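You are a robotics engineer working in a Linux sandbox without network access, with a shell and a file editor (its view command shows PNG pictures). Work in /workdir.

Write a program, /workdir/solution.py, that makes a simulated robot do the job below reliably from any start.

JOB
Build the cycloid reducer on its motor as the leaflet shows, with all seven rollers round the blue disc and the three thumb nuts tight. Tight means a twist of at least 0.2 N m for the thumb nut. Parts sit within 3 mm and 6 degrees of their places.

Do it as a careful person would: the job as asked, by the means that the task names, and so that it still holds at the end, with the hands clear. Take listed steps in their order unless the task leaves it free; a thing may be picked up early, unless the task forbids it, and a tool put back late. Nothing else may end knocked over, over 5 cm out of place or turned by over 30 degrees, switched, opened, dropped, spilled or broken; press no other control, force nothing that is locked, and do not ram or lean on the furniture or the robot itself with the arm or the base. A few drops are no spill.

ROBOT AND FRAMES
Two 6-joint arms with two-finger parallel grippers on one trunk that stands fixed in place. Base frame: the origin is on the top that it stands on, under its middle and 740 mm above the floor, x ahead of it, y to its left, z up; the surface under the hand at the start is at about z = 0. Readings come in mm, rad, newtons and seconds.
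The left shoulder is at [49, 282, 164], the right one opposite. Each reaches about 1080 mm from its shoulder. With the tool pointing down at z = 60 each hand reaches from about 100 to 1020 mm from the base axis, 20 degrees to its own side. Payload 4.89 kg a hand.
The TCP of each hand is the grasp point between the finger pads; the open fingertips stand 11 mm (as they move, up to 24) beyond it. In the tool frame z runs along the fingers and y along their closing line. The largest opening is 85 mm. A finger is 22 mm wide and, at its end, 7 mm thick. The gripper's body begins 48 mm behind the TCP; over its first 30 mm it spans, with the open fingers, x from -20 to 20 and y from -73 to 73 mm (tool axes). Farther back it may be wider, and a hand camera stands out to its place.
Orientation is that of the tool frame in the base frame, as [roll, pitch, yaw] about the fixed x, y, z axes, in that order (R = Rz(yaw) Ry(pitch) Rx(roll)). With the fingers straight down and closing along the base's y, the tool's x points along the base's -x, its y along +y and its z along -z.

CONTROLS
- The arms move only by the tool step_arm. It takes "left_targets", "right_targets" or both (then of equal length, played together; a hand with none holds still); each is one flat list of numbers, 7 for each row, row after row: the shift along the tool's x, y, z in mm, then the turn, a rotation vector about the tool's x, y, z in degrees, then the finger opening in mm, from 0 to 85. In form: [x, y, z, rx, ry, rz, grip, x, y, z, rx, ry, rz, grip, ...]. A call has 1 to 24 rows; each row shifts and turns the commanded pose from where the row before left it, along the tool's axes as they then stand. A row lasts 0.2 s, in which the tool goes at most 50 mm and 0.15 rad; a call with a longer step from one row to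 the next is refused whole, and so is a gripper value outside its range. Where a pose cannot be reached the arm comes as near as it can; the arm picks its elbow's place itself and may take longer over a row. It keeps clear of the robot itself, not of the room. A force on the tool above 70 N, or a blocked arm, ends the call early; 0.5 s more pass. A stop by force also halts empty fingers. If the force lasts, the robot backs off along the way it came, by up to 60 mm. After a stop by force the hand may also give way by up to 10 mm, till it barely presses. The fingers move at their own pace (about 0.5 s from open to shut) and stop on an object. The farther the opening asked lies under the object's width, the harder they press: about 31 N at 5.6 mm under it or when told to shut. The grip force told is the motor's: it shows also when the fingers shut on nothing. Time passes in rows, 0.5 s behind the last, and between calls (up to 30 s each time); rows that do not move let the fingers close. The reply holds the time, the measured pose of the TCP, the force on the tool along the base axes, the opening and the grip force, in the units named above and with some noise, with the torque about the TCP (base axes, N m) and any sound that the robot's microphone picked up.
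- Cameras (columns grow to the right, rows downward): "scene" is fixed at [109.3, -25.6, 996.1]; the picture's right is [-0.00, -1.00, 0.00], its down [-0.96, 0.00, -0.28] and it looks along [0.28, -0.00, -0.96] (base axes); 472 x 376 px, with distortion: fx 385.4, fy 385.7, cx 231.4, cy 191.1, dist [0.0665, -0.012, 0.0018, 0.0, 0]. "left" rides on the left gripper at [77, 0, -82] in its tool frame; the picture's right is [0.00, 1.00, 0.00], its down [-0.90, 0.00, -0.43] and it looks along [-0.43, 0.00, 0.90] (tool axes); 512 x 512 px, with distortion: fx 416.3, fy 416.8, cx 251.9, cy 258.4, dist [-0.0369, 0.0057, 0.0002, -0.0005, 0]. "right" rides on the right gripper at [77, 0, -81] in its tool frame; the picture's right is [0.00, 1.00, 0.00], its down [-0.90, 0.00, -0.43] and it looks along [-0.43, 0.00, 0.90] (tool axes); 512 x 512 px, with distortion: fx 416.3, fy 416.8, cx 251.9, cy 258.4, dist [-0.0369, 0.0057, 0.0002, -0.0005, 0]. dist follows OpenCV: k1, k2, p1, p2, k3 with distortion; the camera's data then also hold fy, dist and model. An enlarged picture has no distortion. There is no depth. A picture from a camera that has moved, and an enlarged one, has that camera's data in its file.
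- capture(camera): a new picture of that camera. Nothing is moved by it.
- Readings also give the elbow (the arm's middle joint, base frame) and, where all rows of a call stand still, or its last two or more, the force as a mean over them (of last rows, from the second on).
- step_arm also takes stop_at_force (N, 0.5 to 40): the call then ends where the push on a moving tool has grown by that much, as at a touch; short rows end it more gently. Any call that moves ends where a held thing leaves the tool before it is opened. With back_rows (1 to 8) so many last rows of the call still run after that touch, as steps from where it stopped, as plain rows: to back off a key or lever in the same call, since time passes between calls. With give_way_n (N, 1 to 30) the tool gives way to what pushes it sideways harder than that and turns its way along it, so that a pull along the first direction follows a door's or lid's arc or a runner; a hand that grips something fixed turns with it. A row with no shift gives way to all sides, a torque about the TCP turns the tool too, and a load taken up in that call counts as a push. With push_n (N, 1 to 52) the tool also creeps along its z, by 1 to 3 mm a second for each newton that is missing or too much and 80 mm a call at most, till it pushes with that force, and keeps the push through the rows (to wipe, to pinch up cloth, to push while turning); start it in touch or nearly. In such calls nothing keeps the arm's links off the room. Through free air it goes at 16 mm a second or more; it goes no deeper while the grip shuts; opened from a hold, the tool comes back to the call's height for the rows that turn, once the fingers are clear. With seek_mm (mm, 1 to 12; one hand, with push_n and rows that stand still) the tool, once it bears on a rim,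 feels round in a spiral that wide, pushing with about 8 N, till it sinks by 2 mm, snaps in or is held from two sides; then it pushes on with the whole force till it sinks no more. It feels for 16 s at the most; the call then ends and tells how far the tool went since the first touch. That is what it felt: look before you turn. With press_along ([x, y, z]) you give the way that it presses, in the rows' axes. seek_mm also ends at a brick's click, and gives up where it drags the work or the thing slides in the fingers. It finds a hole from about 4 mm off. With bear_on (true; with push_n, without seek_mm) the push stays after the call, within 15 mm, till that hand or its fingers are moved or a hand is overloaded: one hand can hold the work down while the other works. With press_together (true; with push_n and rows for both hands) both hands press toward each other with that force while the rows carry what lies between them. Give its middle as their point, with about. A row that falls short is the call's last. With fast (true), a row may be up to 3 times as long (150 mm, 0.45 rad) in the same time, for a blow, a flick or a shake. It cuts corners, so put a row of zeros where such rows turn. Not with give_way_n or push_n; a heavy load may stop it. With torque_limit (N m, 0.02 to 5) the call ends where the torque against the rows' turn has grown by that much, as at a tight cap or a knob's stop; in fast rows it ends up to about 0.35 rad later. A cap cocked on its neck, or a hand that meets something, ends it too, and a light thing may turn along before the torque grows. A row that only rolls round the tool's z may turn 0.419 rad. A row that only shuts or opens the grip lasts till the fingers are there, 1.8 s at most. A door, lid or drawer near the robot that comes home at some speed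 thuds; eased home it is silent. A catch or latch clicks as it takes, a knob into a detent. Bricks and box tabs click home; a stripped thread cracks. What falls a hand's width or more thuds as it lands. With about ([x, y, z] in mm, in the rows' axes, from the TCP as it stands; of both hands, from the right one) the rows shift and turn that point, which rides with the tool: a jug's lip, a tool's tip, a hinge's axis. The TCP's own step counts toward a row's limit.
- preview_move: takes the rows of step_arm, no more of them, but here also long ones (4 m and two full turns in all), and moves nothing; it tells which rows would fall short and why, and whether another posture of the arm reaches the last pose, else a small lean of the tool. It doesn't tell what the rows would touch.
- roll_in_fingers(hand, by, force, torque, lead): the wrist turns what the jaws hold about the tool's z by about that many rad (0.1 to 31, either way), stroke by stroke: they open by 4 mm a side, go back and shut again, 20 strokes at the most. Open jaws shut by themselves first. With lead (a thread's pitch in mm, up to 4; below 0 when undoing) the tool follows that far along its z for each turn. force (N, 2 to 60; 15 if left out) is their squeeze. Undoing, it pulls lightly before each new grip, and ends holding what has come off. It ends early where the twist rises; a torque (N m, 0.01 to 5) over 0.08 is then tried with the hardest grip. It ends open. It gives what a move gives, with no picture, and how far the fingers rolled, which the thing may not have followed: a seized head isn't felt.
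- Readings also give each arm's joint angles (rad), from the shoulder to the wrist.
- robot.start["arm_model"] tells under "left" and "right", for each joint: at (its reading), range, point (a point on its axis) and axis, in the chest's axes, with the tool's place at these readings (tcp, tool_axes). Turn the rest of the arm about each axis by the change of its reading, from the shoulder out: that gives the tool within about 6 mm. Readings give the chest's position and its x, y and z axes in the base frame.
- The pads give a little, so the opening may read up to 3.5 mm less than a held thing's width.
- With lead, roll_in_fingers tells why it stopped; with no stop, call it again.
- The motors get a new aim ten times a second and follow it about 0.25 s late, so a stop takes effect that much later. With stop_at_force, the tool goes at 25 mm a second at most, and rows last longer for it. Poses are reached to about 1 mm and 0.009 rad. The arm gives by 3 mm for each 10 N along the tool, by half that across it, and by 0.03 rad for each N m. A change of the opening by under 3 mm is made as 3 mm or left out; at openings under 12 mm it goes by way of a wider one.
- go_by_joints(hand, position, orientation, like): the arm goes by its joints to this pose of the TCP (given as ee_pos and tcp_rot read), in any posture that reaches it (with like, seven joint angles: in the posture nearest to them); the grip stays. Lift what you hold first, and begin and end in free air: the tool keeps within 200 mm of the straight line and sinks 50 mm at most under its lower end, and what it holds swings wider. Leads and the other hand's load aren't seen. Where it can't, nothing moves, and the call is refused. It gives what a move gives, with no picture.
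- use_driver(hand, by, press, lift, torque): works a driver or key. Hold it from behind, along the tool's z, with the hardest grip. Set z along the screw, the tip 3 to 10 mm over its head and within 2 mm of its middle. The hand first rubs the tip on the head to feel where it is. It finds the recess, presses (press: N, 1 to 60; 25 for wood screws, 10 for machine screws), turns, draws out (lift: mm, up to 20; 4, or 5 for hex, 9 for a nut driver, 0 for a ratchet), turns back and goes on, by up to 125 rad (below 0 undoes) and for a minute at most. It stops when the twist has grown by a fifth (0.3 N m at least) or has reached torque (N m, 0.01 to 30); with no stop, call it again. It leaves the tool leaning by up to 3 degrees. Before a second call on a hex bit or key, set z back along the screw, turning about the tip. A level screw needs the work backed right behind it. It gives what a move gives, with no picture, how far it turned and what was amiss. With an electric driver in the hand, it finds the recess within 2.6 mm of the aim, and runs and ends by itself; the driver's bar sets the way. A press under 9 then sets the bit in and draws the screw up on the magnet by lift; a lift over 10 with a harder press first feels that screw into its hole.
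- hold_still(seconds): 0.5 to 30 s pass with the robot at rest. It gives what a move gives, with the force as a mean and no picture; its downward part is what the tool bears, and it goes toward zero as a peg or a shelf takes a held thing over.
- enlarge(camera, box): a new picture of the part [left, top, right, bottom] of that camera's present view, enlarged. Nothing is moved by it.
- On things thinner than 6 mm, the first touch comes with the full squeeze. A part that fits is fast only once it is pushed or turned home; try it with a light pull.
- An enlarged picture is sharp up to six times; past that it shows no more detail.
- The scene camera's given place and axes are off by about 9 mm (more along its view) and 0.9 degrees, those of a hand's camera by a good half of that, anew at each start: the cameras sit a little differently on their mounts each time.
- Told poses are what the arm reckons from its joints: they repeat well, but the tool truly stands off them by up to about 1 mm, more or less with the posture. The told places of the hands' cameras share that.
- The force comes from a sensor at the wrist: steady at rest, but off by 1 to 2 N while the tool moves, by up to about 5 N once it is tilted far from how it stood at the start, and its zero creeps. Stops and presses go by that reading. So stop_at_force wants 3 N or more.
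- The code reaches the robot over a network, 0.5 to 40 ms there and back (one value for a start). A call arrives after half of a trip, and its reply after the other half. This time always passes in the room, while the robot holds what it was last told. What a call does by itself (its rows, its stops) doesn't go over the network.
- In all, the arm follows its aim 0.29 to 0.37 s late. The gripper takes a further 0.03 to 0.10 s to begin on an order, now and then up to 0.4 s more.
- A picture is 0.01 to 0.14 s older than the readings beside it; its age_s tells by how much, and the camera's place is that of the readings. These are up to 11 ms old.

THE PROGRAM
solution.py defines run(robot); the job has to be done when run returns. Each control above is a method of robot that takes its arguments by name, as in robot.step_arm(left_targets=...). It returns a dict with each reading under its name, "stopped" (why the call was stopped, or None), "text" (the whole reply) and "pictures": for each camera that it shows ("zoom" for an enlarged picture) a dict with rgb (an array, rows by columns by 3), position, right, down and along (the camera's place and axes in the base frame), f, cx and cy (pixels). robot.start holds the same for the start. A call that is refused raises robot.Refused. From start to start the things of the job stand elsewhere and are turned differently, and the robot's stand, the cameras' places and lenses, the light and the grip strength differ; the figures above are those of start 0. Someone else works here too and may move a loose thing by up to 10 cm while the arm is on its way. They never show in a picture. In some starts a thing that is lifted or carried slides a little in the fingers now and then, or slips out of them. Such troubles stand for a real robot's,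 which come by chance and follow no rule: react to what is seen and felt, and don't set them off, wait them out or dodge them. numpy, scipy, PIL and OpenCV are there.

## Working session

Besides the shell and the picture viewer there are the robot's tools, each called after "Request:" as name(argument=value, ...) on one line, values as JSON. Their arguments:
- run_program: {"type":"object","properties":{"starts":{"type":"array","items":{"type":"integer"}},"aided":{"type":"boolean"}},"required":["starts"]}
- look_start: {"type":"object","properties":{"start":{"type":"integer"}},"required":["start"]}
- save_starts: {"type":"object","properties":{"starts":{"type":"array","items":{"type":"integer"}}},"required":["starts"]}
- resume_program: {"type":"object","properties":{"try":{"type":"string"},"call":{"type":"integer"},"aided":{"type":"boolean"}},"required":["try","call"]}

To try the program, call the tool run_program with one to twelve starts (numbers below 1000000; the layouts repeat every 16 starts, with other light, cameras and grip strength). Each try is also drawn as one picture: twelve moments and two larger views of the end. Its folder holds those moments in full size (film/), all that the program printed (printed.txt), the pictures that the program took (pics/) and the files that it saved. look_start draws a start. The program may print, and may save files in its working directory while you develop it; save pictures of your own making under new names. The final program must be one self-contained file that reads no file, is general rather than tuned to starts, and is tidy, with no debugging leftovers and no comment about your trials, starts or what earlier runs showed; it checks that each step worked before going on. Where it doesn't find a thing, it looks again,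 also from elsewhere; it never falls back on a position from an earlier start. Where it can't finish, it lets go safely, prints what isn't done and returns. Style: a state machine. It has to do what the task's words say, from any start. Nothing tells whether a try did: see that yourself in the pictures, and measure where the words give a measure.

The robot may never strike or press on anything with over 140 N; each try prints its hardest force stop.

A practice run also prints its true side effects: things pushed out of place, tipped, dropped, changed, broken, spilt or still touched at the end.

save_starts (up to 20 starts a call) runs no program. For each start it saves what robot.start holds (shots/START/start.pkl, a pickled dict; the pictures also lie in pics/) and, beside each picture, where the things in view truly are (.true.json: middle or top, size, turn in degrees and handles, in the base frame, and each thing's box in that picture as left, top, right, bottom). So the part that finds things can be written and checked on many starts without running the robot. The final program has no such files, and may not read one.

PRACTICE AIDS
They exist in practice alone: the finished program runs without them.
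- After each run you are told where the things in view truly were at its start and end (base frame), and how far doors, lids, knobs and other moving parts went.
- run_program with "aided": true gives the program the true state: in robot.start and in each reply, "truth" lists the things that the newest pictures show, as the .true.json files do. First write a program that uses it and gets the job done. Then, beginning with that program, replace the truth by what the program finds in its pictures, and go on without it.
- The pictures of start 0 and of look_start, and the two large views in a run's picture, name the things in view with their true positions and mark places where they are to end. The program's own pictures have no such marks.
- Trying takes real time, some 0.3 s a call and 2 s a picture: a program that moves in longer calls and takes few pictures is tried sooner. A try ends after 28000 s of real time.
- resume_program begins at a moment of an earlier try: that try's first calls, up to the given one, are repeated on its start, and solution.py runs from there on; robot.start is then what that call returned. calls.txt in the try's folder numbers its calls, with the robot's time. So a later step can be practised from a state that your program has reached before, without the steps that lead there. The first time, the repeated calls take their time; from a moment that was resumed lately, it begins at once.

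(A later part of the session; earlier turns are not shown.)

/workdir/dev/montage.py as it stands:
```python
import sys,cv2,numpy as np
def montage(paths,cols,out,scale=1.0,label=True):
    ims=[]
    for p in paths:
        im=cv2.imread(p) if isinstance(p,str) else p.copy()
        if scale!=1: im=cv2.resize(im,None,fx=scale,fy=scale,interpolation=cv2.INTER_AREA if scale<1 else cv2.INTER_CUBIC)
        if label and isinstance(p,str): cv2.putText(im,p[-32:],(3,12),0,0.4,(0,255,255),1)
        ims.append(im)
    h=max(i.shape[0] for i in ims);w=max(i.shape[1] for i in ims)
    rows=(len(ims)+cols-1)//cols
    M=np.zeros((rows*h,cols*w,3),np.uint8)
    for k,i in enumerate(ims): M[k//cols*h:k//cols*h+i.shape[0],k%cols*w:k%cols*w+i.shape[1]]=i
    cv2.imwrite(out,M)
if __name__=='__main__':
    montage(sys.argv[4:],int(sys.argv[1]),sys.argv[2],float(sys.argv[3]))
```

```bash
cd /workdir; sed -n 290,540p src/g_job.py; cat dev/debug.py dev/x_exp.py dev/lg.sh
```

```text
    def hover(self):
        return raised(self.grasp, max(self.part.kind.height + 22, 45) - self.grip.hold)

    def is_ready(self):
        """Whether the part stands on the table and is taken from straight above, as fitting it needs."""
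        return not self.part.kind.stands_as and self.part.spot[2] < 1 and lean_of(self.grasp) < 1

    def seat_poses(self, held):
        """The tool's poses that put the held part on its seat, the best first."""
        hand, step, room, points, rated = self.hand, self.step, self.room(), gripper(self.grip.width + 6), []
        for yaw in np.arange(0, 360, step.period):
            tool = self.seat(step) @ turn(z=yaw) @ inverse(held)
            gap = room.gap_along([raised(tool, step.drop)], points)
            if gap > 1.5 and abs(hand.roll(tool)) < hand.ROLL_RANGE - 10:
                rated.append((abs(hand.roll(tool)) / 30 - min(gap, 6), tool))
        return [tool for _, tool in sorted(rated, key=lambda entry: entry[0])]

    def resting_poses(self):
        """The tool's poses that put the held part on a free spot of the table, the best first."""
        hand, room, points = self.hand, self.room(), gripper(self.grip.width + PLAY)
        outline = ring(max(self.part.kind.shape.extent, 15), 1)[:, :3]
        rated = [(apart(tool[:3, 3], hand.aim[:3, 3]) + abs(hand.roll(tool)) - 5 * gap
                  + self.awkwardness(hand, tool) + self.awkwardness(hand, tool @ self.held @ DOWN), tool)
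                 for spot in self.bare for gap in [min(room.gap(spot + outline, 50), 50)] if gap > 15
                 for tool in (upright(*spot, yaw) @ inverse(self.held) for yaw in range(0, 360, 45))]
        for _, tool in sorted(rated, key=lambda entry: entry[0])[:200]:
            tool = raised(tool, max(0, 1.5 - apply(tool, points)[:, 2].min()))
            if room.gap_along([tool], points) > 8:
                yield tool

    # ------------------------------------------------------------ states

    def survey(self):
        """Finds the housing, the leaflet and the parts, and calibrates the cameras."""
        pictures = []
        for hand in self.hands:
            hand.rise(PARK_HEIGHT)
        for hand in self.hands:
            self.use(hand)
            pictures += self.overview()
            self.steps = leaflet_steps(self.sight_housing(find_housing(pictures[::5])))
        self.leaflet, self.bare = find_leaflet(pictures[::5]), bare_spots(pictures[::5])
        self.park()
        close = self.scene.look(apply(self.hand.housing, (0, 0, PLATE)), 110)
        seen = find_housing([close])
        if seen is not None:
            self.scene.mount = self.hand.housing @ inverse(with_posts(seen, close)) @ self.scene.mount
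            pictures += self.scene_tiles()
        self.loose = find_parts(pictures, {kind: kind.count for kind in LARGEST_FIRST}, self.is_vacant)
        self.resume = self.choose
        return self.choose

    def choose(self):
        """Picks the part, the hand and the grip for the next step."""
        step = self.step
        if not step:
            return self.finish
        parts = [part for part in self.loose if step.kind in (part.kind, part.kind.stands_as)]
        if not parts or self.last_seen is not None:
            return self.search
        for part in sorted(parts, key=lambda part: self.awkwardness(self.hand, part.place @ DOWN)):
            self.part = part
            for hand, grip in self.grips()[:60]:
                self.use(hand)
                self.grip, hand.opening = grip, grip.width + PLAY
                if self.way_to(self.hover(), [self.grasp]) and (not self.is_ready() or any(
                        hand.can_go(raised(goal, 60), goal) for goal in self.seat_poses(inverse(self.grip.tool))[:4])):
                    return self.approach
        self.loose.remove(self.part)
        self.last_seen, self.part, self.troubles = self.part.spot, None, self.troubles + 3
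        raise Trouble(f"no hand reaches the {step.kind.name}")

    def search(self):
        """Looks for the step's part, standing or fallen, on the table or on something."""
        spot, self.last_seen = self.last_seen, None
        for pictures in self.outlooks(spot):
            for floor in (0, PLATE, POST_TOP):
                guesses = [part for kind in postures(self.step.kind)
                           for part in find_parts(pictures, {kind: 2}, self.is_vacant, floor)]
                for guess in sorted(guesses, key=lambda part: apart(part.spot, (300, 0) if spot is None else spot)):
                    self.use(min(self.hands, key=lambda hand: self.awkwardness(hand, guess.place @ DOWN)))
                    part = self.examine(guess)
                    if part and self.is_vacant(part):
                        self.loose.append(part)
                        return self.choose
                    self.phantoms.append(guess)
        self.phantoms, self.troubles = [], self.troubles + 3
        raise Trouble(f"the {self.step.kind.name} is not to be seen")

    def approach(self):
        """Goes over the part and measures its place."""
        part, shape, expected = self.part, self.part.kind.shape, self.part.place
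        self.follow(self.way_to(self.hover()))
        place, support = self.sight(shape, shape.turns(expected), 10)
        if support < CLEAR:
            self.failed_grasps.append(self.grasp)
            raise Trouble(f"the {part.kind.name} is not where it was")
        part.place = turned_like(place, expected, shape.period)
        return self.pick if is_near(part.place, expected, 4, 12) else self.choose

    def pick(self):
        """Grips the part, measures how it sits between the fingers and tries whether it lifts."""
        hand, part, kind, grasp = self.hand, self.part, self.part.kind, self.grasp
        self.failed_grasps += [grasp, grasp @ turn(z=180)]
        self.follow([raised(self.hover(), -8)])
        if not hand.go(grasp, step=5, stop_at_force=8):
            raise Trouble("something is in the fingers' way")
        hand.grip(self.grip.width - 8)
        place, support = self.sight(kind.shape, [part.place], 4, (2, 2, 0.01, 0.1, 0.1, 3))
        held = inverse(hand.measured) @ place
        if abs(hand.width - self.grip.width) > 3 or support < (CLEAR if self.is_ready() else 0):
            raise Trouble(f"the fingers do not hold the {kind.name} well")
        if not hand.go(raised(hand.aim, 8), step=4, stop_at_force=12):
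            raise Trouble(f"the {kind.name} does not lift")
        del self.failed_grasps[-2:]
        self.held = (held if support > CLEAR else inverse(self.grip.tool)) @ self.grip.foot
        return self.carry if self.is_ready() else self.put_down

    def carry(self):
        """Brings the part over its seat."""
        step = self.step
        for goal in self.seat_poses(self.held):
            way = self.way_to(raised(goal, step.entry + 12), [raised(goal, step.drop)])
            if way:
                self.goal = goal
                self.follow(way, 25)
                return self.align
        raise Trouble("the hand does not reach the seat")

    def align(self):
        """Checks that the part still sits between the fingers as it did."""
        kind, guess = self.step.kind, self.hand.measured @ self.held
        place, support = self.sight(kind.shape, [guess], 4, (2, 2, 0.01, 0.5, 0.5, 3))
        top = shift(z=kind.shape.level)
        if support < 0.45 or not is_near(place @ top, guess @ top, 0.8, 3):
            raise Trouble(f"the {kind.name} has slid in the fingers")
        return self.insert

    def insert(self):
        """Lowers the part by feel until it bears on its seat."""
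        hand, step, goal = self.hand, self.step, self.goal

        def is_down():
            return hand.measured[2, 3] - goal[2, 3] < step.drop + 1.5

        self.follow([raised(goal, step.entry + 2)])
        for force in (5, 8, 12):
            hand.go(raised(goal, step.drop - 5), step=3, stop_at_force=force)
            if is_down() or not self.holds():
                break
        else:
            hand.seek(3)
        if not is_down() or not self.holds() or hand.measured[2, 3] - goal[2, 3] < step.drop - 3.5:
            raise Trouble(f"the {step.kind.name} does not go onto its seat")
        return self.tighten if step.kind is NUT else self.release

    def tighten(self):
        """Runs the nut down its stud until the twist has risen."""
        hand, height = self.hand, self.step.drop
        self.part.place, self.held = self.seat(self.step), None
        for _ in range(5):
            hand.note(self.robot.roll_in_fingers(hand=hand.name, by=31, force=15, torque=TWIST, lead=1.0))
            hand.opening, stop = hand.width, hand.reading["stopped"] or ""
            reached = re.search(r"at about ([\d.]+) N m", stop)
            if "rose to the torque" in stop or reached and float(reached[1]) > LEAST_TWIST:
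                return self.release
            height = max(0, height - hand.reading["fingers rolled"] / (2 * np.pi))
            if hand.width < self.grip.width or not hand.go(raised(self.goal, height), stop_at_force=8):
                break
        self.troubles += 4
        raise Trouble("the nut does not get tight")

    def release(self):
        hand = self.hand
        hand.grip(max(hand.opening, self.grip.width + 6))
        self.loose.remove(self.part)
        self.part = self.held = None
        self.resume = self.check
        self.follow([raised(hand.aim, 35)], 10)
        return self.check

    def check(self):
        """Looks whether the part sits on its seat; if not, it counts as loose again."""
        step, kind = self.step, self.step.kind
        if kind is COVER:
            next(self.views(apply(self.hand.housing, (0, 0, PLATE + 10)), 190), None)
        else:
            self.track_housing()
        seat, self.resume = self.seat(step), self.choose
        place, support = self.sight(kind.shape, [seat], 3)
        if support < CLEAR or not is_near(place, seat, 1.2, 4):
            part = self.examine(Part(kind, seat))
            if not part:
                self.last_seen = seat[:3, 3]
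                raise Trouble(f"the {kind.name} is not on its seat")
            place = turned_like(part.place, seat, kind.shape.period)
            if part.kind is not kind or not is_near(place, seat, 3, 5) or abs(place[2, 3] - seat[2, 3]) > 2:
                self.loose.append(part)
                raise Trouble(f"the {kind.name} does not sit well")
        if kind is COVER:
            step.offset = inverse(self.hand.housing) @ upright(*place[:2, 3], seat[2, 3], yaw_of(place))
        step.done, self.troubles = True, 0
        self.sight_stud()
        return self.choose

    def put_down(self):
        """Sets the held part on a free spot, or else back where it was, to be gripped anew."""
        hand, part = self.hand, self.part
        for goal in chain(islice(self.resting_poses(), 40), [self.grasp]):
            way = self.way_to(raised(goal, 15), [goal])
            if way:
                self.follow(way, 25)
                hand.go(raised(goal, -4), step=3, stop_at_force=4)
                place = hand.measured @ self.held
                hand.grip(self.grip.width + PLAY)
                part.place = upright(*place[:2, 3], 0, yaw_of(place))
                if part.kind.stands_as:
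                    self.loose.remove(part)
                    self.last_seen = part.spot
                self.part, self.held, self.troubles = None, None, self.troubles + 1
                self.follow([raised(hand.aim, 45)], 10)
                return self.review if self.troubles < PATIENCE else self.finish
        raise Trouble("there is no free spot within reach")

    def review(self):
        """Makes sure of the housing's place before a new try."""
        self.track_housing()
        self.sight_stud()
        return self.choose

    def recover(self):
        """Frees the hand after a trouble."""
        hand, part = self.hand, self.part
        if self.holds():
            return self.put_down
        if part:
            self.last_seen = part.spot if self.held is None else hand.measured[:3, 3]
            self.loose.remove(part)
            self.part = self.held = None
            hand.grip(max(hand.opening, self.grip.width + PLAY))
            hand.rise(140, step=10)
        return self.resume if self.troubles < PATIENCE else self.finish

    def finish(self):
        self.hand.rise(OVER_LEAFLET + 30)


def run(robot):
    Job(robot).run()


# ================= development only
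import pickle, sys, time, traceback, inspect, os
np.set_printoptions(precision=2, suppress=True, linewidth=170)
_LOG = open('log.txt', 'w'); _PK = open('pics.pkl', 'wb'); _JOB = [None]; _N = [0]; _T0 = time.time(); _LASTPIC = [None]
def log(*a):
    print(*a, file=_LOG, flush=True)
def _rel(j):
    h = j.hand; s = j.step
    if s and j.held is not None and h.housing is not None:
        r = inverse(j.seat(s)) @ h.measured @ j.held
        if np.abs(r[:3, 3]).max() < 45: return 'rel %s tilt %s yaw %.1f' % (r[:3, 3], r[:2, 2] * 57.3, wrap(yaw_of(r), s.period))
    return 'at %s' % h.measured[:3, 3].round()
class _Robot:
    def __init__(s, r): s._r = r; s.start = r.start; s.Refused = r.Refused
    def __getattr__(s, n):
        f = getattr(s._r, n)
        def g(**k):
            _N[0] += 1
            try: rep = f(**k)
            except Exception as e: log('   #%d REFUSED %s %s' % (_N[0], n, e)); raise
            s.reply = rep
            if n == 'preview_move':
                if 'fall short' in rep['text']: log('   #%d preview: %s' % (_N[0], rep['text'][:200].replace('\n', ' ').replace('hand would fall short', '').replace('the arm', '')))
            elif n not in ('enlarge', 'capture'):
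                s._last = (_N[0], n, {a: b for a, b in k.items() if 'targets' not in a})
            return rep
        return g
_note = Hand.note
def _noted(self, reply, aim=None):
    _note(self, reply, aim); n, name, k = self.robot._last
    extra = ' | '.join(l for l in reply['text'].split('\n') if l.strip() and not re.match(r'(time|left_|right_|chest|truth|stops so far|(left|right) joints allow)', l))
    extra = re.sub(r'; the commanded pose.*', '', extra).replace('the force on the tool changed by as much as was asked', 'touch')
    off = '' if aim is None or self.is_at(aim) else 'OFF%s%s' % ((inverse(aim) @ self.measured)[:3, 3].round(1), rotvec(inverse(aim) @ self.measured).round(1))
    log('   #%d t%.0f/%.0f %s %s %s w%.1f F%s %s %s %s' % (n, reply['time'], time.time() - _T0, self.name[0], name if name != 'step_arm' else '', ' '.join('%s=%s' % (a[:4], b) for a, b in k.items()), self.width, np.round(reply[self.name + '_wrist_force'], 1), _rel(_JOB[0]), off, extra[:300]))
Hand.note = _noted
_enl = Camera.enlarge
def _enlarge(self, middle, share):
    p = _enl(self, middle, share); j = _JOB[0]; p.n = _N[0]; p.state = j.state
    pickle.dump(('pic', dict(n=p.n, hand=self.name, jpg=cv2.imencode('.png', p.rgb.astype(np.uint8))[1], f=p.focal, c=p.middle, width=p.opening, tool=p.tool, tag=j.state,
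                             step=j.steps.index(j.step) if j.step else 16, held=j.held, housing=j.hand.housing, truth=self.robot.reply.get('truth'))), _PK)
    return p
Camera.enlarge = _enlarge
LYING_CAM, LYING_CB, LYING_ROLLER, LYING_FLANGE, LYING_OB, LYING_NUT, UPTURNED_NUT = FALLEN
_locate = locate
def locate(picture, shape, guesses, radius, spread=STANDING):
    pl, su = _locate(picture, shape, guesses, radius, spread)
    if inspect.stack(0)[1].function not in ('find_parts', 'find_housing') and (picture.state != 'survey' or shape is SHAFT):
        r = inverse(guesses[0]) @ pl; name = next((k for k, v in globals().items() if v is shape or getattr(v, 'shape', 0) is shape), '?')
        pickle.dump(('fit', picture.n, name, pl, su), _PK)
        log('   pic %d %s: moved %s tilt %s yaw %.1f support %.2f' % (picture.n, name, apply(r, (0, 0, shape.level)) - (0, 0, shape.level), r[:2, 2] * 57.3, yaw_of(r), su))
    return pl, su
_fp = find_parts
def find_parts(pictures, wanted, is_vacant, floor=0.0):
    out = _fp(pictures, wanted, is_vacant, floor)
    if out: log('   found', [(('lying ' if p.kind.stands_as else '') + p.kind.name, *map(int, p.place[:3, 3].round())) for p in out])
    return out
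_tri = triangulate
def triangulate(shape, sights):
    pl, su = _tri(shape, sights); log('   triangulated %s at %s lean %.1f yaw %.1f support %.2f' % ([p.n for p, _ in sights], pl[:3, 3], lean_of(pl), yaw_of(pl), su)); return pl, su
def _wrap(name):
    f = getattr(Job, name)
    def g(self):
        self.state = name; s = self.step
        log('%s %s %s' % (name.upper(), '%d %s' % (self.steps.index(s), s.kind.name) if s else '', '%s %s' % (self.hand.name, [float(v) for v in list(vars(self.grip).values())[:6]]) if name == 'approach' else ''))
        try: return f(self)
        except Trouble as t: log('  TROUBLE', t); print('#%d/%s' % (_N[0], s and self.steps.index(s)), end=' '); raise
        finally:
            if name == 'survey': pickle.dump(('mounts', {h.name: (h.mount, getattr(h, 'housing', None)) for h in self.hands + [self.scene]}), _PK)
    g.__name__ = name; setattr(Job, name, g)
_names = [n for n in Job.__dict__ if not n.startswith('_')]
for _n in _names[_names.index('survey'):]:
    if inspect.isfunction(Job.__dict__[_n]) and len(inspect.signature(Job.__dict__[_n]).parameters) == 1: _wrap(_n)
def _main(j): j.run()
def run(robot):
    _JOB[0] = j = Job(_Robot(robot)); j.state = ''
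    try: _main(j)
    except Exception: print(traceback.format_exc()[-600:]); log(traceback.format_exc())
    _PK.close()
S = int(os.getcwd().split('start')[-1]); RNG = np.random.default_rng(S)
def _drive(j, state, until):
    while state and state.__name__ not in until:
        try: state = state()
        except (Trouble, j.robot.Refused) as t:
            print(state.__name__, t); j.troubles += 1
            state = j.recover if j.troubles < PATIENCE + 4 else None
    return state
def _truth(j, spot):
    T = j.robot._r.capture(camera=j.hand.name).get('truth') or []
    log('   TRUTH', [(t['name'], t['centre'], t.get('tilt')) for t in T if apart(t['centre'], spot) < 120 and 'housing' not in t['name']])
def _tip(j):
    _drive(j, j.survey, ('choose',)); steps = list(j.steps)
    order = [13, 10, 1, 12, 0]; order = order[S % 5:] + order[:S % 5]
    for k in order:
        j.steps = [steps[k]] + [s for s in steps if s is not steps[k]]; kind = steps[k].kind; j.troubles = 0
        keep = kind.grips; w = keep[0].width
        kind.grips = {13: turning_grips(w, 6, 0, (-13, 0, 9.5), range(0, 360, 30)), 10: turning_grips(w, 27, 0, (-25, 0, 25), range(0, 360, 30))}.get(k) or turning_grips(w, 2, 7, (-kind.radius, 0, 6), range(0, 360, 30))
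        st = _drive(j, j.choose, ('put_down', 'finish')); kind.grips = keep
        if not st or st.__name__ == 'finish': print('no tip', kind.name); continue
        part = j.part; _drive(j, st, ('review', 'choose'))
        if part in j.loose: j.loose.remove(part); j.last_seen = part.spot
        others = [p for p in j.loose if p.kind is kind]
        for p in others: p.kind = Kind('x', 0, kind.shape, kind.looks, 1, kind.radius, kind.height)
        log('TIPPED', kind.name)
        if k == 13:
            keep = LYING_NUT.grips; LYING_NUT.grips = turning_grips(26, 9, 0, (-4.5, 0, 13), (180,))
            _drive(j, j.choose, ('review', 'carry', 'finish')); LYING_NUT.grips = keep; log('TIPPED twice')
            if j.held is not None: _drive(j, j.put_down, ('review',))
        st = _drive(j, j.choose, ('carry', 'finish'))
        print(kind.name, 'righted' if st and st.__name__ == 'carry' else 'FAILED', j.troubles)
        if j.held is not None: _drive(j, j.put_down, ('review', 'choose', 'finish'))
    j.finish()
def _drops(j):
    dropped = set(); follow = j.follow
    def follow2(way, step=40.0):
        k = j.steps.index(j.step) if j.step else 0
        if j.state == 'carry' and k not in dropped and (j.step.kind is not ROLLER or RNG.random() < .4):
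            dropped.add(k); h = j.hand; path = h.path(way, 25, 8)
            d = RNG.uniform(0, 90); top = max(p[2, 3] for p in path[len(path) // 2:])
            i = next((i for i, p in enumerate(path) if apart(p[:3, 3], path[-1][:3, 3]) <= d + 30), len(path) - 1); i = max(i, 1)
            if i > 10: h.go(*path[1:i - 9], step=26); path = [h.aim] + path[i - 9:]; i = 10
            path = path[:i + 4]; rows = h.targets(h.path(path[1:], 49, 8.5)); key = list(rows)[0]
            for r in range(i - 1, len(rows[key]) // 7): rows[key][7 * r + 6] = j.grip.width + 12
            h.note(j.robot.step_arm(**rows)); h.opening = j.grip.width + 12; h.note(j.robot.hold_still(seconds=1))
            log('DROPPED', j.step.kind.name, 'at', round(d))
            raise Trouble('dropped')
        follow(way, step)
    j.follow = follow2
    st = _drive(j, j.survey, ('tighten',))
    print('reached' if st else 'FAILED', j.steps.index(j.step))
    if st: j.hand.grip(40); j.held = None; j.finish()
def _main(j):
    if S < 1000: j.run()
    elif S < 2000: _tip(j)
    else: _drops(j)
#!/bin/bash
# lg.sh RUNDIR [from-call] [to-call]
awk -v a=${2:-0} -v b=${3:-99999} '{ if (match($0,/#[0-9]+/)) n=substr($0,RSTART+1,RLENGTH-1)+0; if (n>=a && n<=b) print }' /workdir/runs/$1/log.txt | cut -c1-${W:-230}
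```

```bash
cd /workdir; cp -r src dev/v4; wc -l runs/021_*/log.txt; ls runs/021_start2007; cat runs/021_start2007/printed.txt | head -40; grep -n "TROUBLE\|DROPPED" runs/021_start2007/log.txt | tail -20
```

```text
   1139 runs/021_start1000/log.txt
    114 runs/021_start1001/log.txt
    749 runs/021_start1002/log.txt
    348 runs/021_start1003/log.txt
   2048 runs/021_start2000/log.txt
  11312 runs/021_start2001/log.txt
   1094 runs/021_start2002/log.txt
    981 runs/021_start2003/log.txt
   1552 runs/021_start2004/log.txt
    644 runs/021_start2005/log.txt
    717 runs/021_start2006/log.txt
    987 runs/021_start2007/log.txt
  21685 total
calls.txt
film
film.png
log.txt
pics
pics.pkl
printed.txt
solution.py
#107/0 carry dropped
#166/1 carry dropped
#242/2 carry dropped
#313/4 carry dropped
#332/4 approach the roller is not where it was
#464/6 carry dropped
#573/7 carry dropped
#699/8 carry dropped
#843/10 carry dropped
#873/10 choose no hand reaches the output flange
#886/10 choose no hand reaches the output flange
#899/10 choose no hand reaches the output flange
#912/10 choose no hand reaches the output flange
FAILED 10
51:  TROUBLE dropped
113:DROPPED cam bearing at 43
114:  TROUBLE dropped
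208:DROPPED blue disc at 20
209:  TROUBLE dropped
284:DROPPED roller at 55
285:  TROUBLE dropped
304:  TROUBLE the roller is not where it was
445:DROPPED roller at 61
446:  TROUBLE dropped
576:DROPPED roller at 60
577:  TROUBLE dropped
733:DROPPED roller at 83
734:  TROUBLE dropped
901:DROPPED output flange at 51
902:  TROUBLE dropped
939:  TROUBLE no hand reaches the output flange
953:  TROUBLE no hand reaches the output flange
968:  TROUBLE no hand reaches the output flange
984:  TROUBLE no hand reaches the output flange
```

```bash
cd /workdir; sed -n 895,987p runs/021_start2007/log.txt | cut -c1-200; sed -n 1,20p runs/021_start2007/log.txt | cut -c1-600 | grep found
```

```text
   #838 t1113/1720 r   w24.4 F[ 1.1  0.  -0.9] at [ 260. -250.   46.]  
   pic 839 FLANGE: moved [ 0.56 -0.03  0.  ] tilt [-0.01  0.04] yaw 0.0 support 0.98
   #840 t1114/1723 r  stop=12 w24.4 F[ 0.9 -0.1 -1.5] at [ 260. -250.   54.]  
CARRY 10 output flange 
   #842 t1118/1728 r   w36.0 F[ 1.2  0.  -1.4] at [295. -75. 158.]  
   #843 t1119/1729 r hold_still seco=1 w36.0 F[ 0.9 -0.1 -1.2] at [295. -75. 158.]  
DROPPED output flange at 51
  TROUBLE dropped
RECOVER 10 output flange 
   #844 t1120/1730 r   w36.0 F[ 1.3  0.  -1.3] at [295. -75. 158.]  
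CHOOSE 10 output flange 
SEARCH 10 output flange 
   #846 t1123/1732 r   w85.2 F[ 0.9  0.7 -1. ] at [290. -75. 242.]  
   found [('lying output flange', 352, -234, 0), ('lying output flange', 247, -118, 0)]
   #853 t1138/1763 r   w85.2 F[ 0.8 -0.4 -1.7] at [ 242. -118.  121.]  
   pic 854 FLANGE: moved [ -0.88 -14.97   7.38] tilt [-0.67  0.31] yaw 25.9 support 0.67
   pic 854 LYING_FLANGE: moved [4.01 1.08 6.07] tilt [-0.49  0.12] yaw -13.6 support 0.66
   #856 t1149/1787 r   w85.2 F[ 0.3 -0.7 -0.8] at [ 248. -124.  120.]  
   pic 857 FLANGE: moved [-15.5    8.97   5.35] tilt [-3.87  0.01] yaw 20.4 support 0.51
   triangulated [854, 857] at [261.38 -95.93 -34.49] lean 7.9 yaw -147.8 support 0.52
   pic 857 LYING_FLANGE: moved [-18.37  -4.11   4.16] tilt [ 1.08 -0.31] yaw -16.5 support 0.52
   triangulated [854, 857] at [ 259.28 -111.15  -14.86] lean 0.5 yaw 170.6 support 0.45
   #859 t1162/1820 r   w85.2 F[ 1.3  0.5 -1.1] at [ 246. -114.  123.]  
   #860 t1164/1821 r   w85.2 F[ 0.7  0.  -1.3] at [ 246. -112.  120.]  
   pic 861 FLANGE: moved [-4.98 -7.23 -4.54] tilt [ 1.58 -2.65] yaw 51.5 support 0.43
   pic 861 LYING_FLANGE: moved [ -1.44 -12.85   9.3 ] tilt [0.46 2.87] yaw -99.1 support 0.50
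   #863 t1177/1845 r   w85.2 F[ 0.3 -0.1 -1.4] at [ 250. -115.  122.]  
   #864 t1181/1848 r   w85.2 F[ 0.8  0.3 -0.7] at [ 252. -117.  120.]  
   pic 865 FLANGE: moved [ 8.37 15.32 -5.01] tilt [ 1.06 -0.25] yaw 10.8 support 0.63
   triangulated [854, 865] at [ 246.04 -119.18   16.21] lean 2.5 yaw -150.4 support 0.37
   triangulated [857, 865] at [ 256.33 -130.57   22.72] lean 4.2 yaw -156.3 support 0.36
   pic 865 LYING_FLANGE: moved [ 1.84 13.25  2.09] tilt [-0.01  0.07] yaw 97.4 support 0.51
   triangulated [854, 865] at [ 244.53 -125.53    4.58] lean 1.4 yaw 172.5 support 0.41
   triangulated [857, 865] at [ 263.83 -126.64   35.65] lean 1.8 yaw 168.4 support 0.40
   #867 t1193/1865 r   w85.2 F[ 0.5 -0.1 -1.3] at [ 311. -183.  123.]  
   #868 t1197/1869 r   w85.2 F[ 1.3 -0.1 -1. ] at [ 351. -229.  120.]  
   pic 869 FLANGE: moved [ 7.25 -6.84  5.04] tilt [ 4.89 -3.13] yaw 0.3 support 0.50
   pic 869 LYING_FLANGE: moved [-3.57  4.01  0.77] tilt [2.17 0.25] yaw 7.4 support 0.80
   #871 t1209/1891 r   w85.2 F[ 0.7  0.2 -0.8] at [ 352. -238.  123.]  
   #872 t1210/1893 r   w85.2 F[ 0.3 -0.4 -1.5] at [ 353. -239.  120.]  
   pic 873 FLANGE: moved [-14.99  -5.12  -1.25] tilt [-5.38  2.09] yaw 26.5 support 0.49
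   pic 873 LYING_FLANGE: moved [-3.47  5.17  0.81] tilt [0.82 0.09] yaw 7.3 support 0.76
   triangulated [869, 873] at [ 353.77 -239.49   -0.94] lean 2.0 yaw 161.6 support 0.76
CHOOSE 10 output flange 
  TROUBLE no hand reaches the output flange
RECOVER 10 output flange 
CHOOSE 10 output flange 
SEARCH 10 output flange 
   #875 t1219/1910 r   w85.2 F[ 1.1  0.4 -1.3] at [ 354. -246.  243.]  
   found [('lying output flange', 353, -241, 0), ('lying output flange', 366, -309, 0)]
   #882 t1235/1943 r   w85.2 F[ 0.9  0.2 -1.3] at [ 353. -247.  120.]  
   pic 883 FLANGE: moved [-9.99 16.28 22.65] tilt [ 0.76 -2.59] yaw 10.9 support 0.48
   pic 883 LYING_FLANGE: moved [-0.01 -1.6   0.63] tilt [ 0.66 -0.  ] yaw -0.2 support 0.79
   #885 t1246/1966 r   w85.2 F[ 0.9 -0.1 -1.6] at [ 348. -243.  120.]  
   pic 886 FLANGE: moved [14.66  5.51  9.45] tilt [ 3.04 -3.42] yaw 28.9 support 0.48
   pic 886 LYING_FLANGE: moved [ 0.71 -1.87  1.05] tilt [-0.1 -0. ] yaw 0.0 support 0.86
   triangulated [883, 886] at [ 353.24 -239.47   -0.15] lean 0.6 yaw 162.2 support 0.75
CHOOSE 10 output flange 
  TROUBLE no hand reaches the output flange
RECOVER 10 output flange 
CHOOSE 10 output flange 
SEARCH 10 output flange 
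   #888 t1254/1986 r   w85.2 F[ 0.4  0.3 -1.8] at [ 347. -240.  242.]  
   found [('lying output flange', 352, -240, 0), ('lying output flange', 373, -294, 0)]
   #895 t1268/2012 r   w85.2 F[ 0.8  0.3 -0.9] at [ 346. -240.  120.]  
   pic 896 FLANGE: moved [9.9  5.32 1.67] tilt [-0.96 -0.71] yaw 39.6 support 0.51
   pic 896 LYING_FLANGE: moved [-0.01 -0.59  0.99] tilt [-0.12  0.  ] yaw -0.2 support 0.88
   #898 t1278/2030 r   w85.2 F[ 0.9  0.5 -1. ] at [ 353. -245.  120.]  
   pic 899 FLANGE: moved [-17.73   0.78  16.11] tilt [-5.7  -3.61] yaw 15.5 support 0.50
   triangulated [896, 899] at [ 358.75 -231.67  -25.34] lean 4.8 yaw -155.5 support 0.35
   pic 899 LYING_FLANGE: moved [-0.98 -0.41  0.2 ] tilt [ 0.71 -0.01] yaw -0.3 support 0.77
   triangulated [896, 899] at [ 353.28 -239.35   -0.65] lean 0.4 yaw 162.3 support 0.81
CHOOSE 10 output flange 
  TROUBLE no hand reaches the output flange
RECOVER 10 output flange 
CHOOSE 10 output flange 
SEARCH 10 output flange 
   #901 t1286/2050 r   w85.2 F[ 0.3  0.  -1.1] at [ 353. -246.  243.]  
   found [('output flange', 255, -143, 0)]
   found [('lying output flange', 353, -240, 0), ('lying output flange', 346, -94, 0)]
   #908 t1301/2088 r   w85.2 F[ 0.6  0.2 -1.5] at [ 354. -245.  120.]  
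   pic 909 FLANGE: moved [-14.82  -2.61   8.87] tilt [0.6  2.72] yaw 18.7 support 0.54
   pic 909 LYING_FLANGE: moved [ 0.04 -0.74 -0.65] tilt [ 1.6  -0.04] yaw -0.6 support 0.81
   #911 t1312/2103 r   w85.2 F[ 0.4  0.2 -0.9] at [ 348. -240.  120.]  
   pic 912 FLANGE: moved [ 9.17  4.25 -1.93] tilt [1.76 1.79] yaw 33.7 support 0.51
   triangulated [909, 912] at [ 364.01 -232.3   -25.34] lean 4.0 yaw -179.6 support 0.41
   pic 912 LYING_FLANGE: moved [ 0.63 -0.6   0.85] tilt [-0.25  0.  ] yaw -0.1 support 0.88
   triangulated [909, 912] at [ 353.57 -239.27   -0.39] lean 1.4 yaw 161.9 support 0.77
CHOOSE 10 output flange 
  TROUBLE no hand reaches the output flange
RECOVER 10 output flange 
FINISH 10 output flange 
   #913 t1319/2114 r   w85.2 F[ 0.6  0.4 -1.8] at [ 348. -240.  316.]  
```

View /workdir/runs/021_start2007/film.png

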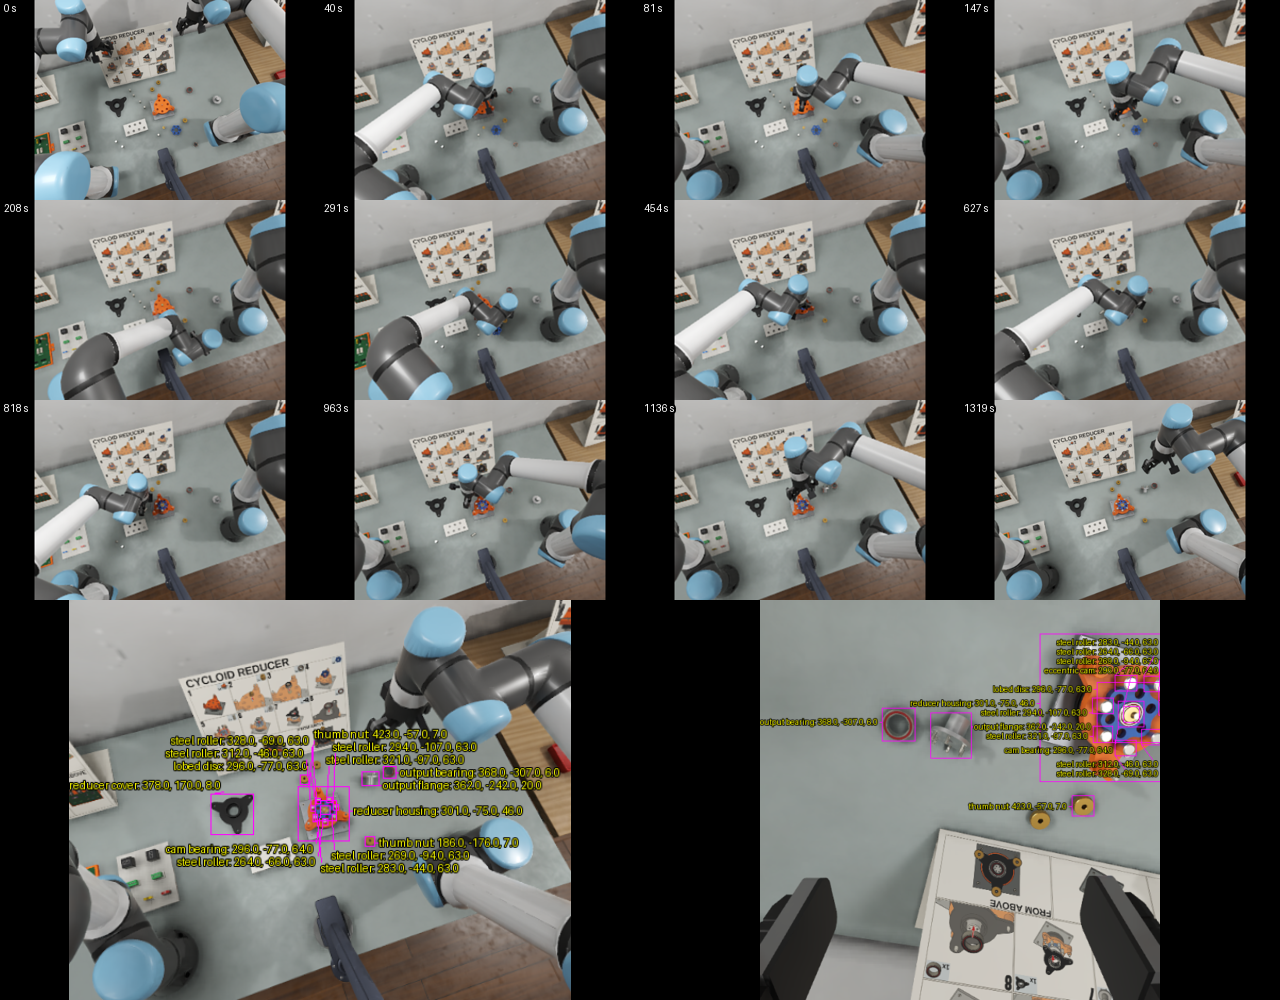

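```bash
cd /workdir; cat dev/off.py; grep -m1 -n "found" runs/021_start2007/log.txt | cut -c1-900; cat dev/ed.py; ls shots | head -30
```

```text
import sys,pickle,glob,json,time
sys.path.insert(0,'/workdir/dev')
from montage import montage
for f in sorted(glob.glob('/workdir/src/*.py')): exec(compile(open(f).read(),f,'exec'))
np.set_printoptions(precision=2,suppress=True,linewidth=170)
LYING_CAM, LYING_CB, LYING_ROLLER, LYING_FLANGE, LYING_OB, LYING_NUT, UPTURNED_NUT = FALLEN
class FakeHand:
    def __init__(s,name=''): s.name=name
LAY=json.load(open('/workdir/dev/layouts.json'))
def draw(pic,items,crop=None,zoom=1,gain=1):
    im=cv2.resize(np.clip(pic.rgb*gain,0,255).astype(np.uint8)[...,::-1].copy(),None,fx=zoom,fy=zoom,interpolation=cv2.INTER_CUBIC)
    for shape,place in items:
        for u in pic.project(apply(place,shape.edges(place,pic)[:,:3])):
            cv2.circle(im,tuple(np.round(((u+.5)*zoom-.5)*8).astype(int)),8,(0,255,0),-1,cv2.LINE_AA,3)
    return im
def load(path):
    LOG,C=pickle.load(open(path,'rb')); H={n:FakeHand(n) for n in('left','right')}; P=[]
    for l in LOG:
        h=H[l['hand']]; h.width=l['width']; h.measured=l['tool']; p=Picture(l['data'],h); p.tag=l['tag']; p.log=l; P.append(p)
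    for n in C: H[n].mount,H[n].housing=C[n]
    return P,H
def survey(S): return load(sorted(glob.glob('/workdir/runs/01[34]_start%d/survey.pkl'%S))[-1])
class _Old:
    pass
def load2(run):
    """-> {n: picture}, sources"""
    f=open(f'/workdir/runs/{run}/pics.pkl','rb'); H={n:FakeHand(n) for n in('left','right','scene')}; P={}
    while True:
        try: e=pickle.load(f)
        except Exception: break
        if e[0]=='pic':
            l=e[1]; h=H[l['hand']]; h.width=l['width']; h.measured=l['tool']
            p=Picture(dict(rgb=cv2.imdecode(l.pop('jpg'),1),f=l['f'],cx=l['c'][0],cy=l['c'][1]),h); p.tag=l['tag']; p.log=l; p.fits=[]; p.n=l['n']; P[l['n']]=p
        elif e[0]=='fit': P[e[1]].fits.append((getattr(globals().get(e[2]),'shape',globals().get(e[2])),e[3],e[4]))
        else:
            for n in e[1]: H[n].mount,H[n].housing=e[1][n]
    return P,H
def shown(p,items=None,**k):
    im=draw(p,[(s,pl) for s,pl,su in p.fits[-1:] if su>0] if items is None else items,**k)
    cv2.putText(im,'%d %s %s'%(p.n,p.tag,' '.join('%.2f'%f[2] for f in p.fits)),(4,24),0,.8,(0,255,255),2); return im
34:   found [('roller holder', 233, 100, 0), ('cover', 393, 170, 0), ('blue disc', 150, -111, 0), ('output flange', 244, -397, 0), ('output bearing', 351, -269, 0), ('thumb nut', 185, -176, 0), ('thumb nut', 455, -106, 0), ('thumb nut', 423, -56, 0), ('cam bearing', 44, -186, 0), ('eccentric cam', 185, -50, 0), ('roller', 417, 60, 0), ('roller', 454, 72, 0), ('roller', 368, 35, 0), ('roller', 191, 218, 0), ('roller', 153, -8, 0), ('roller', 327, 20, 0), ('roller', 155, 194, 0)]
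def sub(path, old, new):
    s=open(path).read()
    assert s.count(old)==1, (path, s.count(old), old)
    open(path,'w').write(s.replace(old,new))
def between(path, a, b, new):
    s=open(path).read()
    assert s.count(a)==1, (path,s.count(a),a)
    i=s.index(a); j=s.index(b,i)
    open(path,'w').write(s[:i]+new+s[j:])
A,B,C,D,E,F,G=['/workdir/src/'+n+'.py' for n in 'a_pose b_shapes c_vision d_hand e_scene f_room g_job'.split()]
0
1
10
11
12
13
14
15
2
3
4
5
6
7
8
9
```

```bash
cd /workdir; for s in 2005 2006 2003 2002 2000; do echo == $s; cat runs/021_start$s/printed.txt | grep -v dropped | cut -c1-120 | head -14; grep -m1 "found" runs/021_start$s/log.txt | cut -c1-700; grep "triangulated" runs/021_start$s/log.txt | tail -2; done
```

```text
== 2005
#558/9 choose no hand reaches the roller
#571/9 choose no hand reaches the roller
#589/9 choose no hand reaches the roller
#602/9 choose no hand reaches the roller
#620/9 choose no hand reaches the roller
FAILED 9
   found [('roller holder', 234, 100, 0), ('cover', 363, 107, 0), ('blue disc', 33, -163, 0), ('output flange', 168, -146, 0), ('output bearing', 380, -336, 0), ('thumb nut', 333, -216, 0), ('thumb nut', 425, -168, 0), ('thumb nut', 403, -246, 0), ('cam bearing', 229, -437, 0), ('eccentric cam', 163, -73, 0), ('roller', 440, 148, 0), ('roller', 124, -71, 0), ('roller', 391, -48, 0), ('roller', 113, -152, 0), ('roller', 454, 3, 0), ('roller', 129, 181, 0), ('roller', 444, -40, 0)]
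   triangulated [612, 620] at [ 335.79 -129.17    4.72] lean 3.5 yaw 93.9 support 0.67
   triangulated [616, 620] at [ 331.47 -133.45   14.51] lean 3.3 yaw -178.3 support 0.36
== 2006
#148/0 choose no hand reaches the eccentric cam
#388/3 carry stopped in row 17 (left hand): the held thing left the tool; the commanded pose is now the measured one
#598/7 align the roller has slid in the fingers
#628/8 choose no hand reaches the roller
#641/8 choose no hand reaches the roller
#659/8 choose no hand reaches the roller
#672/8 choose no hand reaches the roller
#690/8 choose no hand reaches the roller
FAILED 8
   found [('roller holder', 234, 149, 0), ('cover', 424, 201, 0), ('blue disc', 111, -49, 0), ('output flange', 289, -237, 0), ('output bearing', 254, -29, 0), ('thumb nut', 428, -160, 0), ('thumb nut', 106, 30, 0), ('thumb nut', 480, -337, 0), ('cam bearing', 225, -289, 0), ('eccentric cam', 429, -302, 0), ('roller', 237, -114, 0), ('roller', 159, 129, 0), ('roller', 142, 88, 0), ('roller', 178, -47, 0), ('roller', 199, 41, 0), ('roller', 11, 114, 0), ('roller', 181, 296, 0)]
   triangulated [682, 690] at [335.4  -18.33   8.9 ] lean 5.8 yaw 61.9 support 0.54
   triangulated [686, 690] at [336.98 -17.04  10.07] lean 3.1 yaw 134.3 support 0.54
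== 2003
#134/0 choose no hand reaches the eccentric cam
#151/0 choose no hand reaches the eccentric cam
#164/0 choose no hand reaches the eccentric cam
#181/0 choose no hand reaches the eccentric cam
#370/3 carry stopped in row 8 (right hand): the held thing left the tool; the commanded pose is now the measured one
#397/3 align the roller has slid in the fingers
#698/6 pick the fingers do not hold the roller well
#815/8 choose no hand reaches the roller
#835/8 choose no hand reaches the roller
#848/8 choose no hand reaches the roller
#865/8 choose no hand reaches the roller
#878/8 choose no hand reaches the roller
FAILED 8
   found [('roller holder', 234, 199, 0), ('cover', 58, 169, 0), ('blue disc', 179, -143, 0), ('output flange', 265, -168, 0), ('output bearing', 257, -378, 0), ('thumb nut', 341, 127, 0), ('thumb nut', 434, 126, 0), ('thumb nut', 335, -110, 0), ('cam bearing', 106, -38, 0), ('eccentric cam', 341, -291, 0), ('roller', 188, 63, 0), ('roller', 288, 97, 0), ('roller', 298, 157, 0), ('roller', 415, 178, 0), ('roller', 348, 324, 0), ('roller', 157, -29, 0), ('roller', 472, 60, 0)]
   triangulated [861, 865] at [357.38 -21.09   8.61] lean 5.3 yaw 156.8 support 0.49
   triangulated [875, 878] at [352.41 -19.29  -0.52] lean 1.5 yaw 105.9 support 0.95
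== 2002
#901/9 choose no hand reaches the roller
#925/9 choose no hand reaches the roller
#958/9 choose no hand reaches the roller
#978/9 choose no hand reaches the roller
#998/9 choose no hand reaches the roller
FAILED 9
   found [('roller holder', 183, 250, 0), ('cover', 310, 411, 0), ('blue disc', 341, -268, 0), ('output flange', 94, -138, 0), ('output bearing', 411, -49, 0), ('thumb nut', 256, -67, 0), ('thumb nut', 409, 122, 0), ('thumb nut', 119, 30, 0), ('cam bearing', 100, -289, 0), ('eccentric cam', 309, -110, 0), ('roller', 311, 198, 0), ('roller', 173, -84, 0), ('roller', 251, 236, 0), ('roller', 129, -16, 0), ('roller', 3, 102, 0), ('roller', 107, 157, 0), ('roller', 121, 239, 0)]
   triangulated [991, 998] at [250.73 131.6    4.46] lean 5.2 yaw 150.5 support 0.57
   triangulated [995, 998] at [248.78 129.73  21.19] lean 2.8 yaw -101.9 support 0.62
== 2000
#97/0 approach the eccentric cam is not where it was
#536/4 carry stopped in row 5 (right hand): the held thing left the tool; the commanded pose is now the measured one
#561/4 pick the roller does not lift
#1395/10 search the output flange is not to be seen
#1596/10 search the output flange is not to be seen
#1769/10 search the output flange is not to be seen
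#1802/10 choose no hand reaches the output flange
#1998/10 search the output flange is not to be seen
FAILED 10
   found [('roller holder', 233, 199, 0), ('cover', 406, 250, 0), ('blue disc', 403, -322, 0), ('output flange', 115, -118, 0), ('output bearing', 296, -320, 0), ('thumb nut', 186, -130, 0), ('thumb nut', 327, 133, 0), ('thumb nut', 350, -189, 0), ('cam bearing', 555, -180, 0), ('eccentric cam', 92, -222, 0), ('roller', 400, 89, 0), ('roller', 144, 79, 0), ('roller', 385, 49, 0), ('roller', 435, 85, 0), ('roller', 438, 119, 0), ('roller', 262, 292, 0), ('roller', 220, 308, 0)]
   triangulated [1988, 1998] at [299.01 -76.73  83.9 ] lean 1.6 yaw -94.5 support 0.35
   triangulated [1995, 1998] at [293.35 -72.41  63.62] lean 5.3 yaw 172.8 support 0.33
```

```bash
cd /workdir; grep -v "^   #\|^   pic" runs/021_start1000/log.txt | cut -c1-170 | awk '/TIPPED thumb/{f=1} f' | head -120
```

```text
TIPPED thumb nut
CHOOSE 0 thumb nut 
SEARCH 0 thumb nut 
   found [('thumb nut', 410, -182, 0)]
   found [('lying thumb nut', 410, -177, 0), ('lying thumb nut', 411, -169, 0)]
   found [('lying thumb nut', 411, -174, 0)]
   triangulated [102, 105] at [ 408.8  -174.95   -6.99] lean 4.4 yaw 88.8 support 0.51
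   triangulated [102, 105] at [ 409.98 -176.36    0.26] lean 0.1 yaw 89.9 support 0.93
   triangulated [102, 105] at [ 411.25 -175.39    3.39] lean 6.6 yaw 88.9 support 0.51
CHOOSE 0 thumb nut 
APPROACH 0 thumb nut right [26.0, 9.0, 180.0, 55.0, 0.0, 0.0]
PICK 0 thumb nut 
PUT_DOWN 0 thumb nut 
TIPPED twice
CHOOSE 0 thumb nut 
SEARCH 0 thumb nut 
   found [('thumb nut', 410, -175, 0)]
   found [('lying thumb nut', 412, -173, 0), ('lying thumb nut', 430, -242, 0)]
   found [('lying thumb nut', 412, -175, 0)]
   triangulated [132, 135] at [ 410.81 -175.08   -3.67] lean 0.8 yaw 0.0 support 0.72
   triangulated [132, 135] at [ 412.05 -174.9    -3.01] lean 6.9 yaw 176.1 support 0.48
   triangulated [132, 135] at [ 410.74 -174.9     1.13] lean 0.4 yaw 0.0 support 0.96
CHOOSE 0 thumb nut 
APPROACH 0 thumb nut right [26.0, 2.0, 90.0, 55.0, 9.0, 0.0]
PICK 0 thumb nut 
PUT_DOWN 0 thumb nut 
REVIEW 0 thumb nut 
CHOOSE 0 thumb nut 
SEARCH 0 thumb nut 
   found [('thumb nut', 412, -176, 0)]
   found [('lying thumb nut', 410, -175, 0), ('lying thumb nut', 417, -173, 0)]
   triangulated [164, 167] at [ 412.66 -176.36   -2.94] lean 12.1 yaw 0.5 support 0.47
   triangulated [164, 167] at [ 410.76 -175.18    0.5 ] lean 0.4 yaw 0.4 support 0.92
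CHOOSE 0 thumb nut 
APPROACH 0 thumb nut right [26.0, 9.0, 0.0, 0.0, -7.0, 12.0]
PICK 0 thumb nut 
PUT_DOWN 0 thumb nut 
REVIEW 0 thumb nut 
CHOOSE 0 thumb nut 
SEARCH 0 thumb nut 
   found [('thumb nut', 411, -175, 0)]
   found [('lying thumb nut', 409, -174, 0), ('lying thumb nut', 428, -243, 0)]
   triangulated [195, 198] at [ 409.55 -174.91    0.28] lean 0.1 yaw -0.2 support 0.97
   triangulated [195, 198] at [ 411.4  -175.68   -1.55] lean 2.4 yaw -1.0 support 0.48
CHOOSE 0 thumb nut 
APPROACH 0 thumb nut right [26.0, 9.0, 0.0, 0.0, -7.0, 12.0]
PICK 0 thumb nut 
PUT_DOWN 0 thumb nut 
REVIEW 0 thumb nut 
CHOOSE 0 thumb nut 
SEARCH 0 thumb nut 
   found [('thumb nut', 405, -175, 0)]
   found [('lying thumb nut', 409, -174, 0)]
   triangulated [226, 229] at [ 409.29 -175.93   -2.38] lean 2.7 yaw -1.1 support 0.49
   triangulated [226, 229] at [ 409.98 -175.19    0.05] lean 0.2 yaw -0.0 support 0.89
CHOOSE 0 thumb nut 
APPROACH 0 thumb nut right [26.0, 9.0, 0.0, 0.0, -7.0, 12.0]
PICK 0 thumb nut 
PUT_DOWN 0 thumb nut 
REVIEW 0 thumb nut 
CHOOSE 0 thumb nut 
SEARCH 0 thumb nut 
   found [('thumb nut', 405, -176, 0)]
   found [('lying thumb nut', 409, -174, 0)]
   found [('lying thumb nut', 412, -171, 0)]
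   triangulated [257, 260] at [ 407.04 -174.24    0.84] lean 6.8 yaw -0.7 support 0.52
   triangulated [257, 260] at [ 409.99 -174.35   -0.09] lean 0.2 yaw 0.2 support 0.93
   triangulated [257, 260] at [ 411.49 -174.23    3.49] lean 3.2 yaw -0.6 support 0.45
CHOOSE 0 thumb nut 
APPROACH 0 thumb nut right [26.0, 9.0, 0.0, 0.0, -7.0, 12.0]
PICK 0 thumb nut 
PUT_DOWN 0 thumb nut 
REVIEW 0 thumb nut 
CHOOSE 0 thumb nut 
SEARCH 0 thumb nut 
   found [('thumb nut', 405, -176, 0)]
   found [('lying thumb nut', 409, -174, 0), ('lying thumb nut', 429, -244, 0)]
   triangulated [288, 291] at [ 408.36 -174.55   -1.74] lean 6.5 yaw -1.0 support 0.47
   triangulated [288, 291] at [ 409.91 -175.12    0.09] lean 0.1 yaw 0.1 support 0.94
CHOOSE 0 thumb nut 
APPROACH 0 thumb nut right [26.0, 9.0, 0.0, 0.0, -7.0, 12.0]
PICK 0 thumb nut 
PUT_DOWN 0 thumb nut 
REVIEW 0 thumb nut 
CHOOSE 0 thumb nut 
SEARCH 0 thumb nut 
   found [('thumb nut', 405, -171, 0)]
   found [('lying thumb nut', 409, -175, 0), ('lying thumb nut', 426, -243, 0)]
   found [('lying thumb nut', 412, -172, 0)]
   triangulated [319, 322] at [ 409.71 -176.09   -7.64] lean 4.3 yaw -0.9 support 0.50
   triangulated [319, 322] at [ 409.97 -174.81    0.69] lean 0.4 yaw -0.5 support 0.95
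   triangulated [319, 322] at [ 410.27 -175.26    4.79] lean 1.4 yaw -0.9 support 0.49
CHOOSE 0 thumb nut 
APPROACH 0 thumb nut right [26.0, 9.0, 0.0, 0.0, -7.0, 12.0]
PICK 0 thumb nut 
PUT_DOWN 0 thumb nut 
REVIEW 0 thumb nut 
CHOOSE 0 thumb nut 
SEARCH 0 thumb nut 
   found [('lying thumb nut', 409, -174, 0)]
   found [('lying thumb nut', 411, -175, 0)]
   triangulated [350, 353] at [ 411.49 -176.3    -7.19] lean 8.4 yaw 0.2 support 0.45
   triangulated [350, 353] at [ 409.74 -174.42    0.9 ] lean 0.6 yaw -0.6 support 0.98
CHOOSE 0 thumb nut 
APPROACH 0 thumb nut right [26.0, 9.0, 0.0, 0.0, -7.0, 12.0]
PICK 0 thumb nut 
PUT_DOWN 0 thumb nut 
REVIEW 0 thumb nut 
CHOOSE 0 thumb nut 
SEARCH 0 thumb nut 
   found [('lying thumb nut', 408, -175, 0)]
   triangulated [381, 384] at [ 408.64 -174.95   -2.52] lean 5.8 yaw 0.1 support 0.51
   triangulated [381, 384] at [ 408.03 -175.65    0.51] lean 4.5 yaw 1.9 support 0.79
   triangulated [381, 384] at [ 412.32 -176.47   -3.09] lean 2.9 yaw -0.1 support 0.38
CHOOSE 0 thumb nut 
APPROACH 0 thumb nut right [26.0, 9.0, 0.0, 0.0, -7.0, 12.0]
PICK 0 thumb nut 
PUT_DOWN 0 thumb nut 
REVIEW 0 thumb nut 
CHOOSE 0 thumb nut 
```

```bash
cd /workdir; cat dev/shows.py; python3 dev/shows.py 3 0.5 021/2005:616,620 021/2006:686,690 021/2003:875,878 021/2002:995,998 021/2000:1995
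```

```text
# shows.py COLS SCALE RUN:n ...
exec(open('/workdir/dev/off.py').read())
C={}; ims=[]
for a in sys.argv[3:]:
    r,n=a.split(':'); r=r.replace('/','_start')
    if r not in C: C[r]=load2(r)[0]
    ims+=[shown(C[r][int(k)]) for k in n.split(',')]
montage(ims,int(sys.argv[1]),'/workdir/dev/m1.png',float(sys.argv[2]))bash:  6127 Killed                     python3 dev/shows.py 3 0.5 021/2005:616,620 021/2006:686,690 021/2003:875,878 021/2002:995,998 021/2000:1995
```

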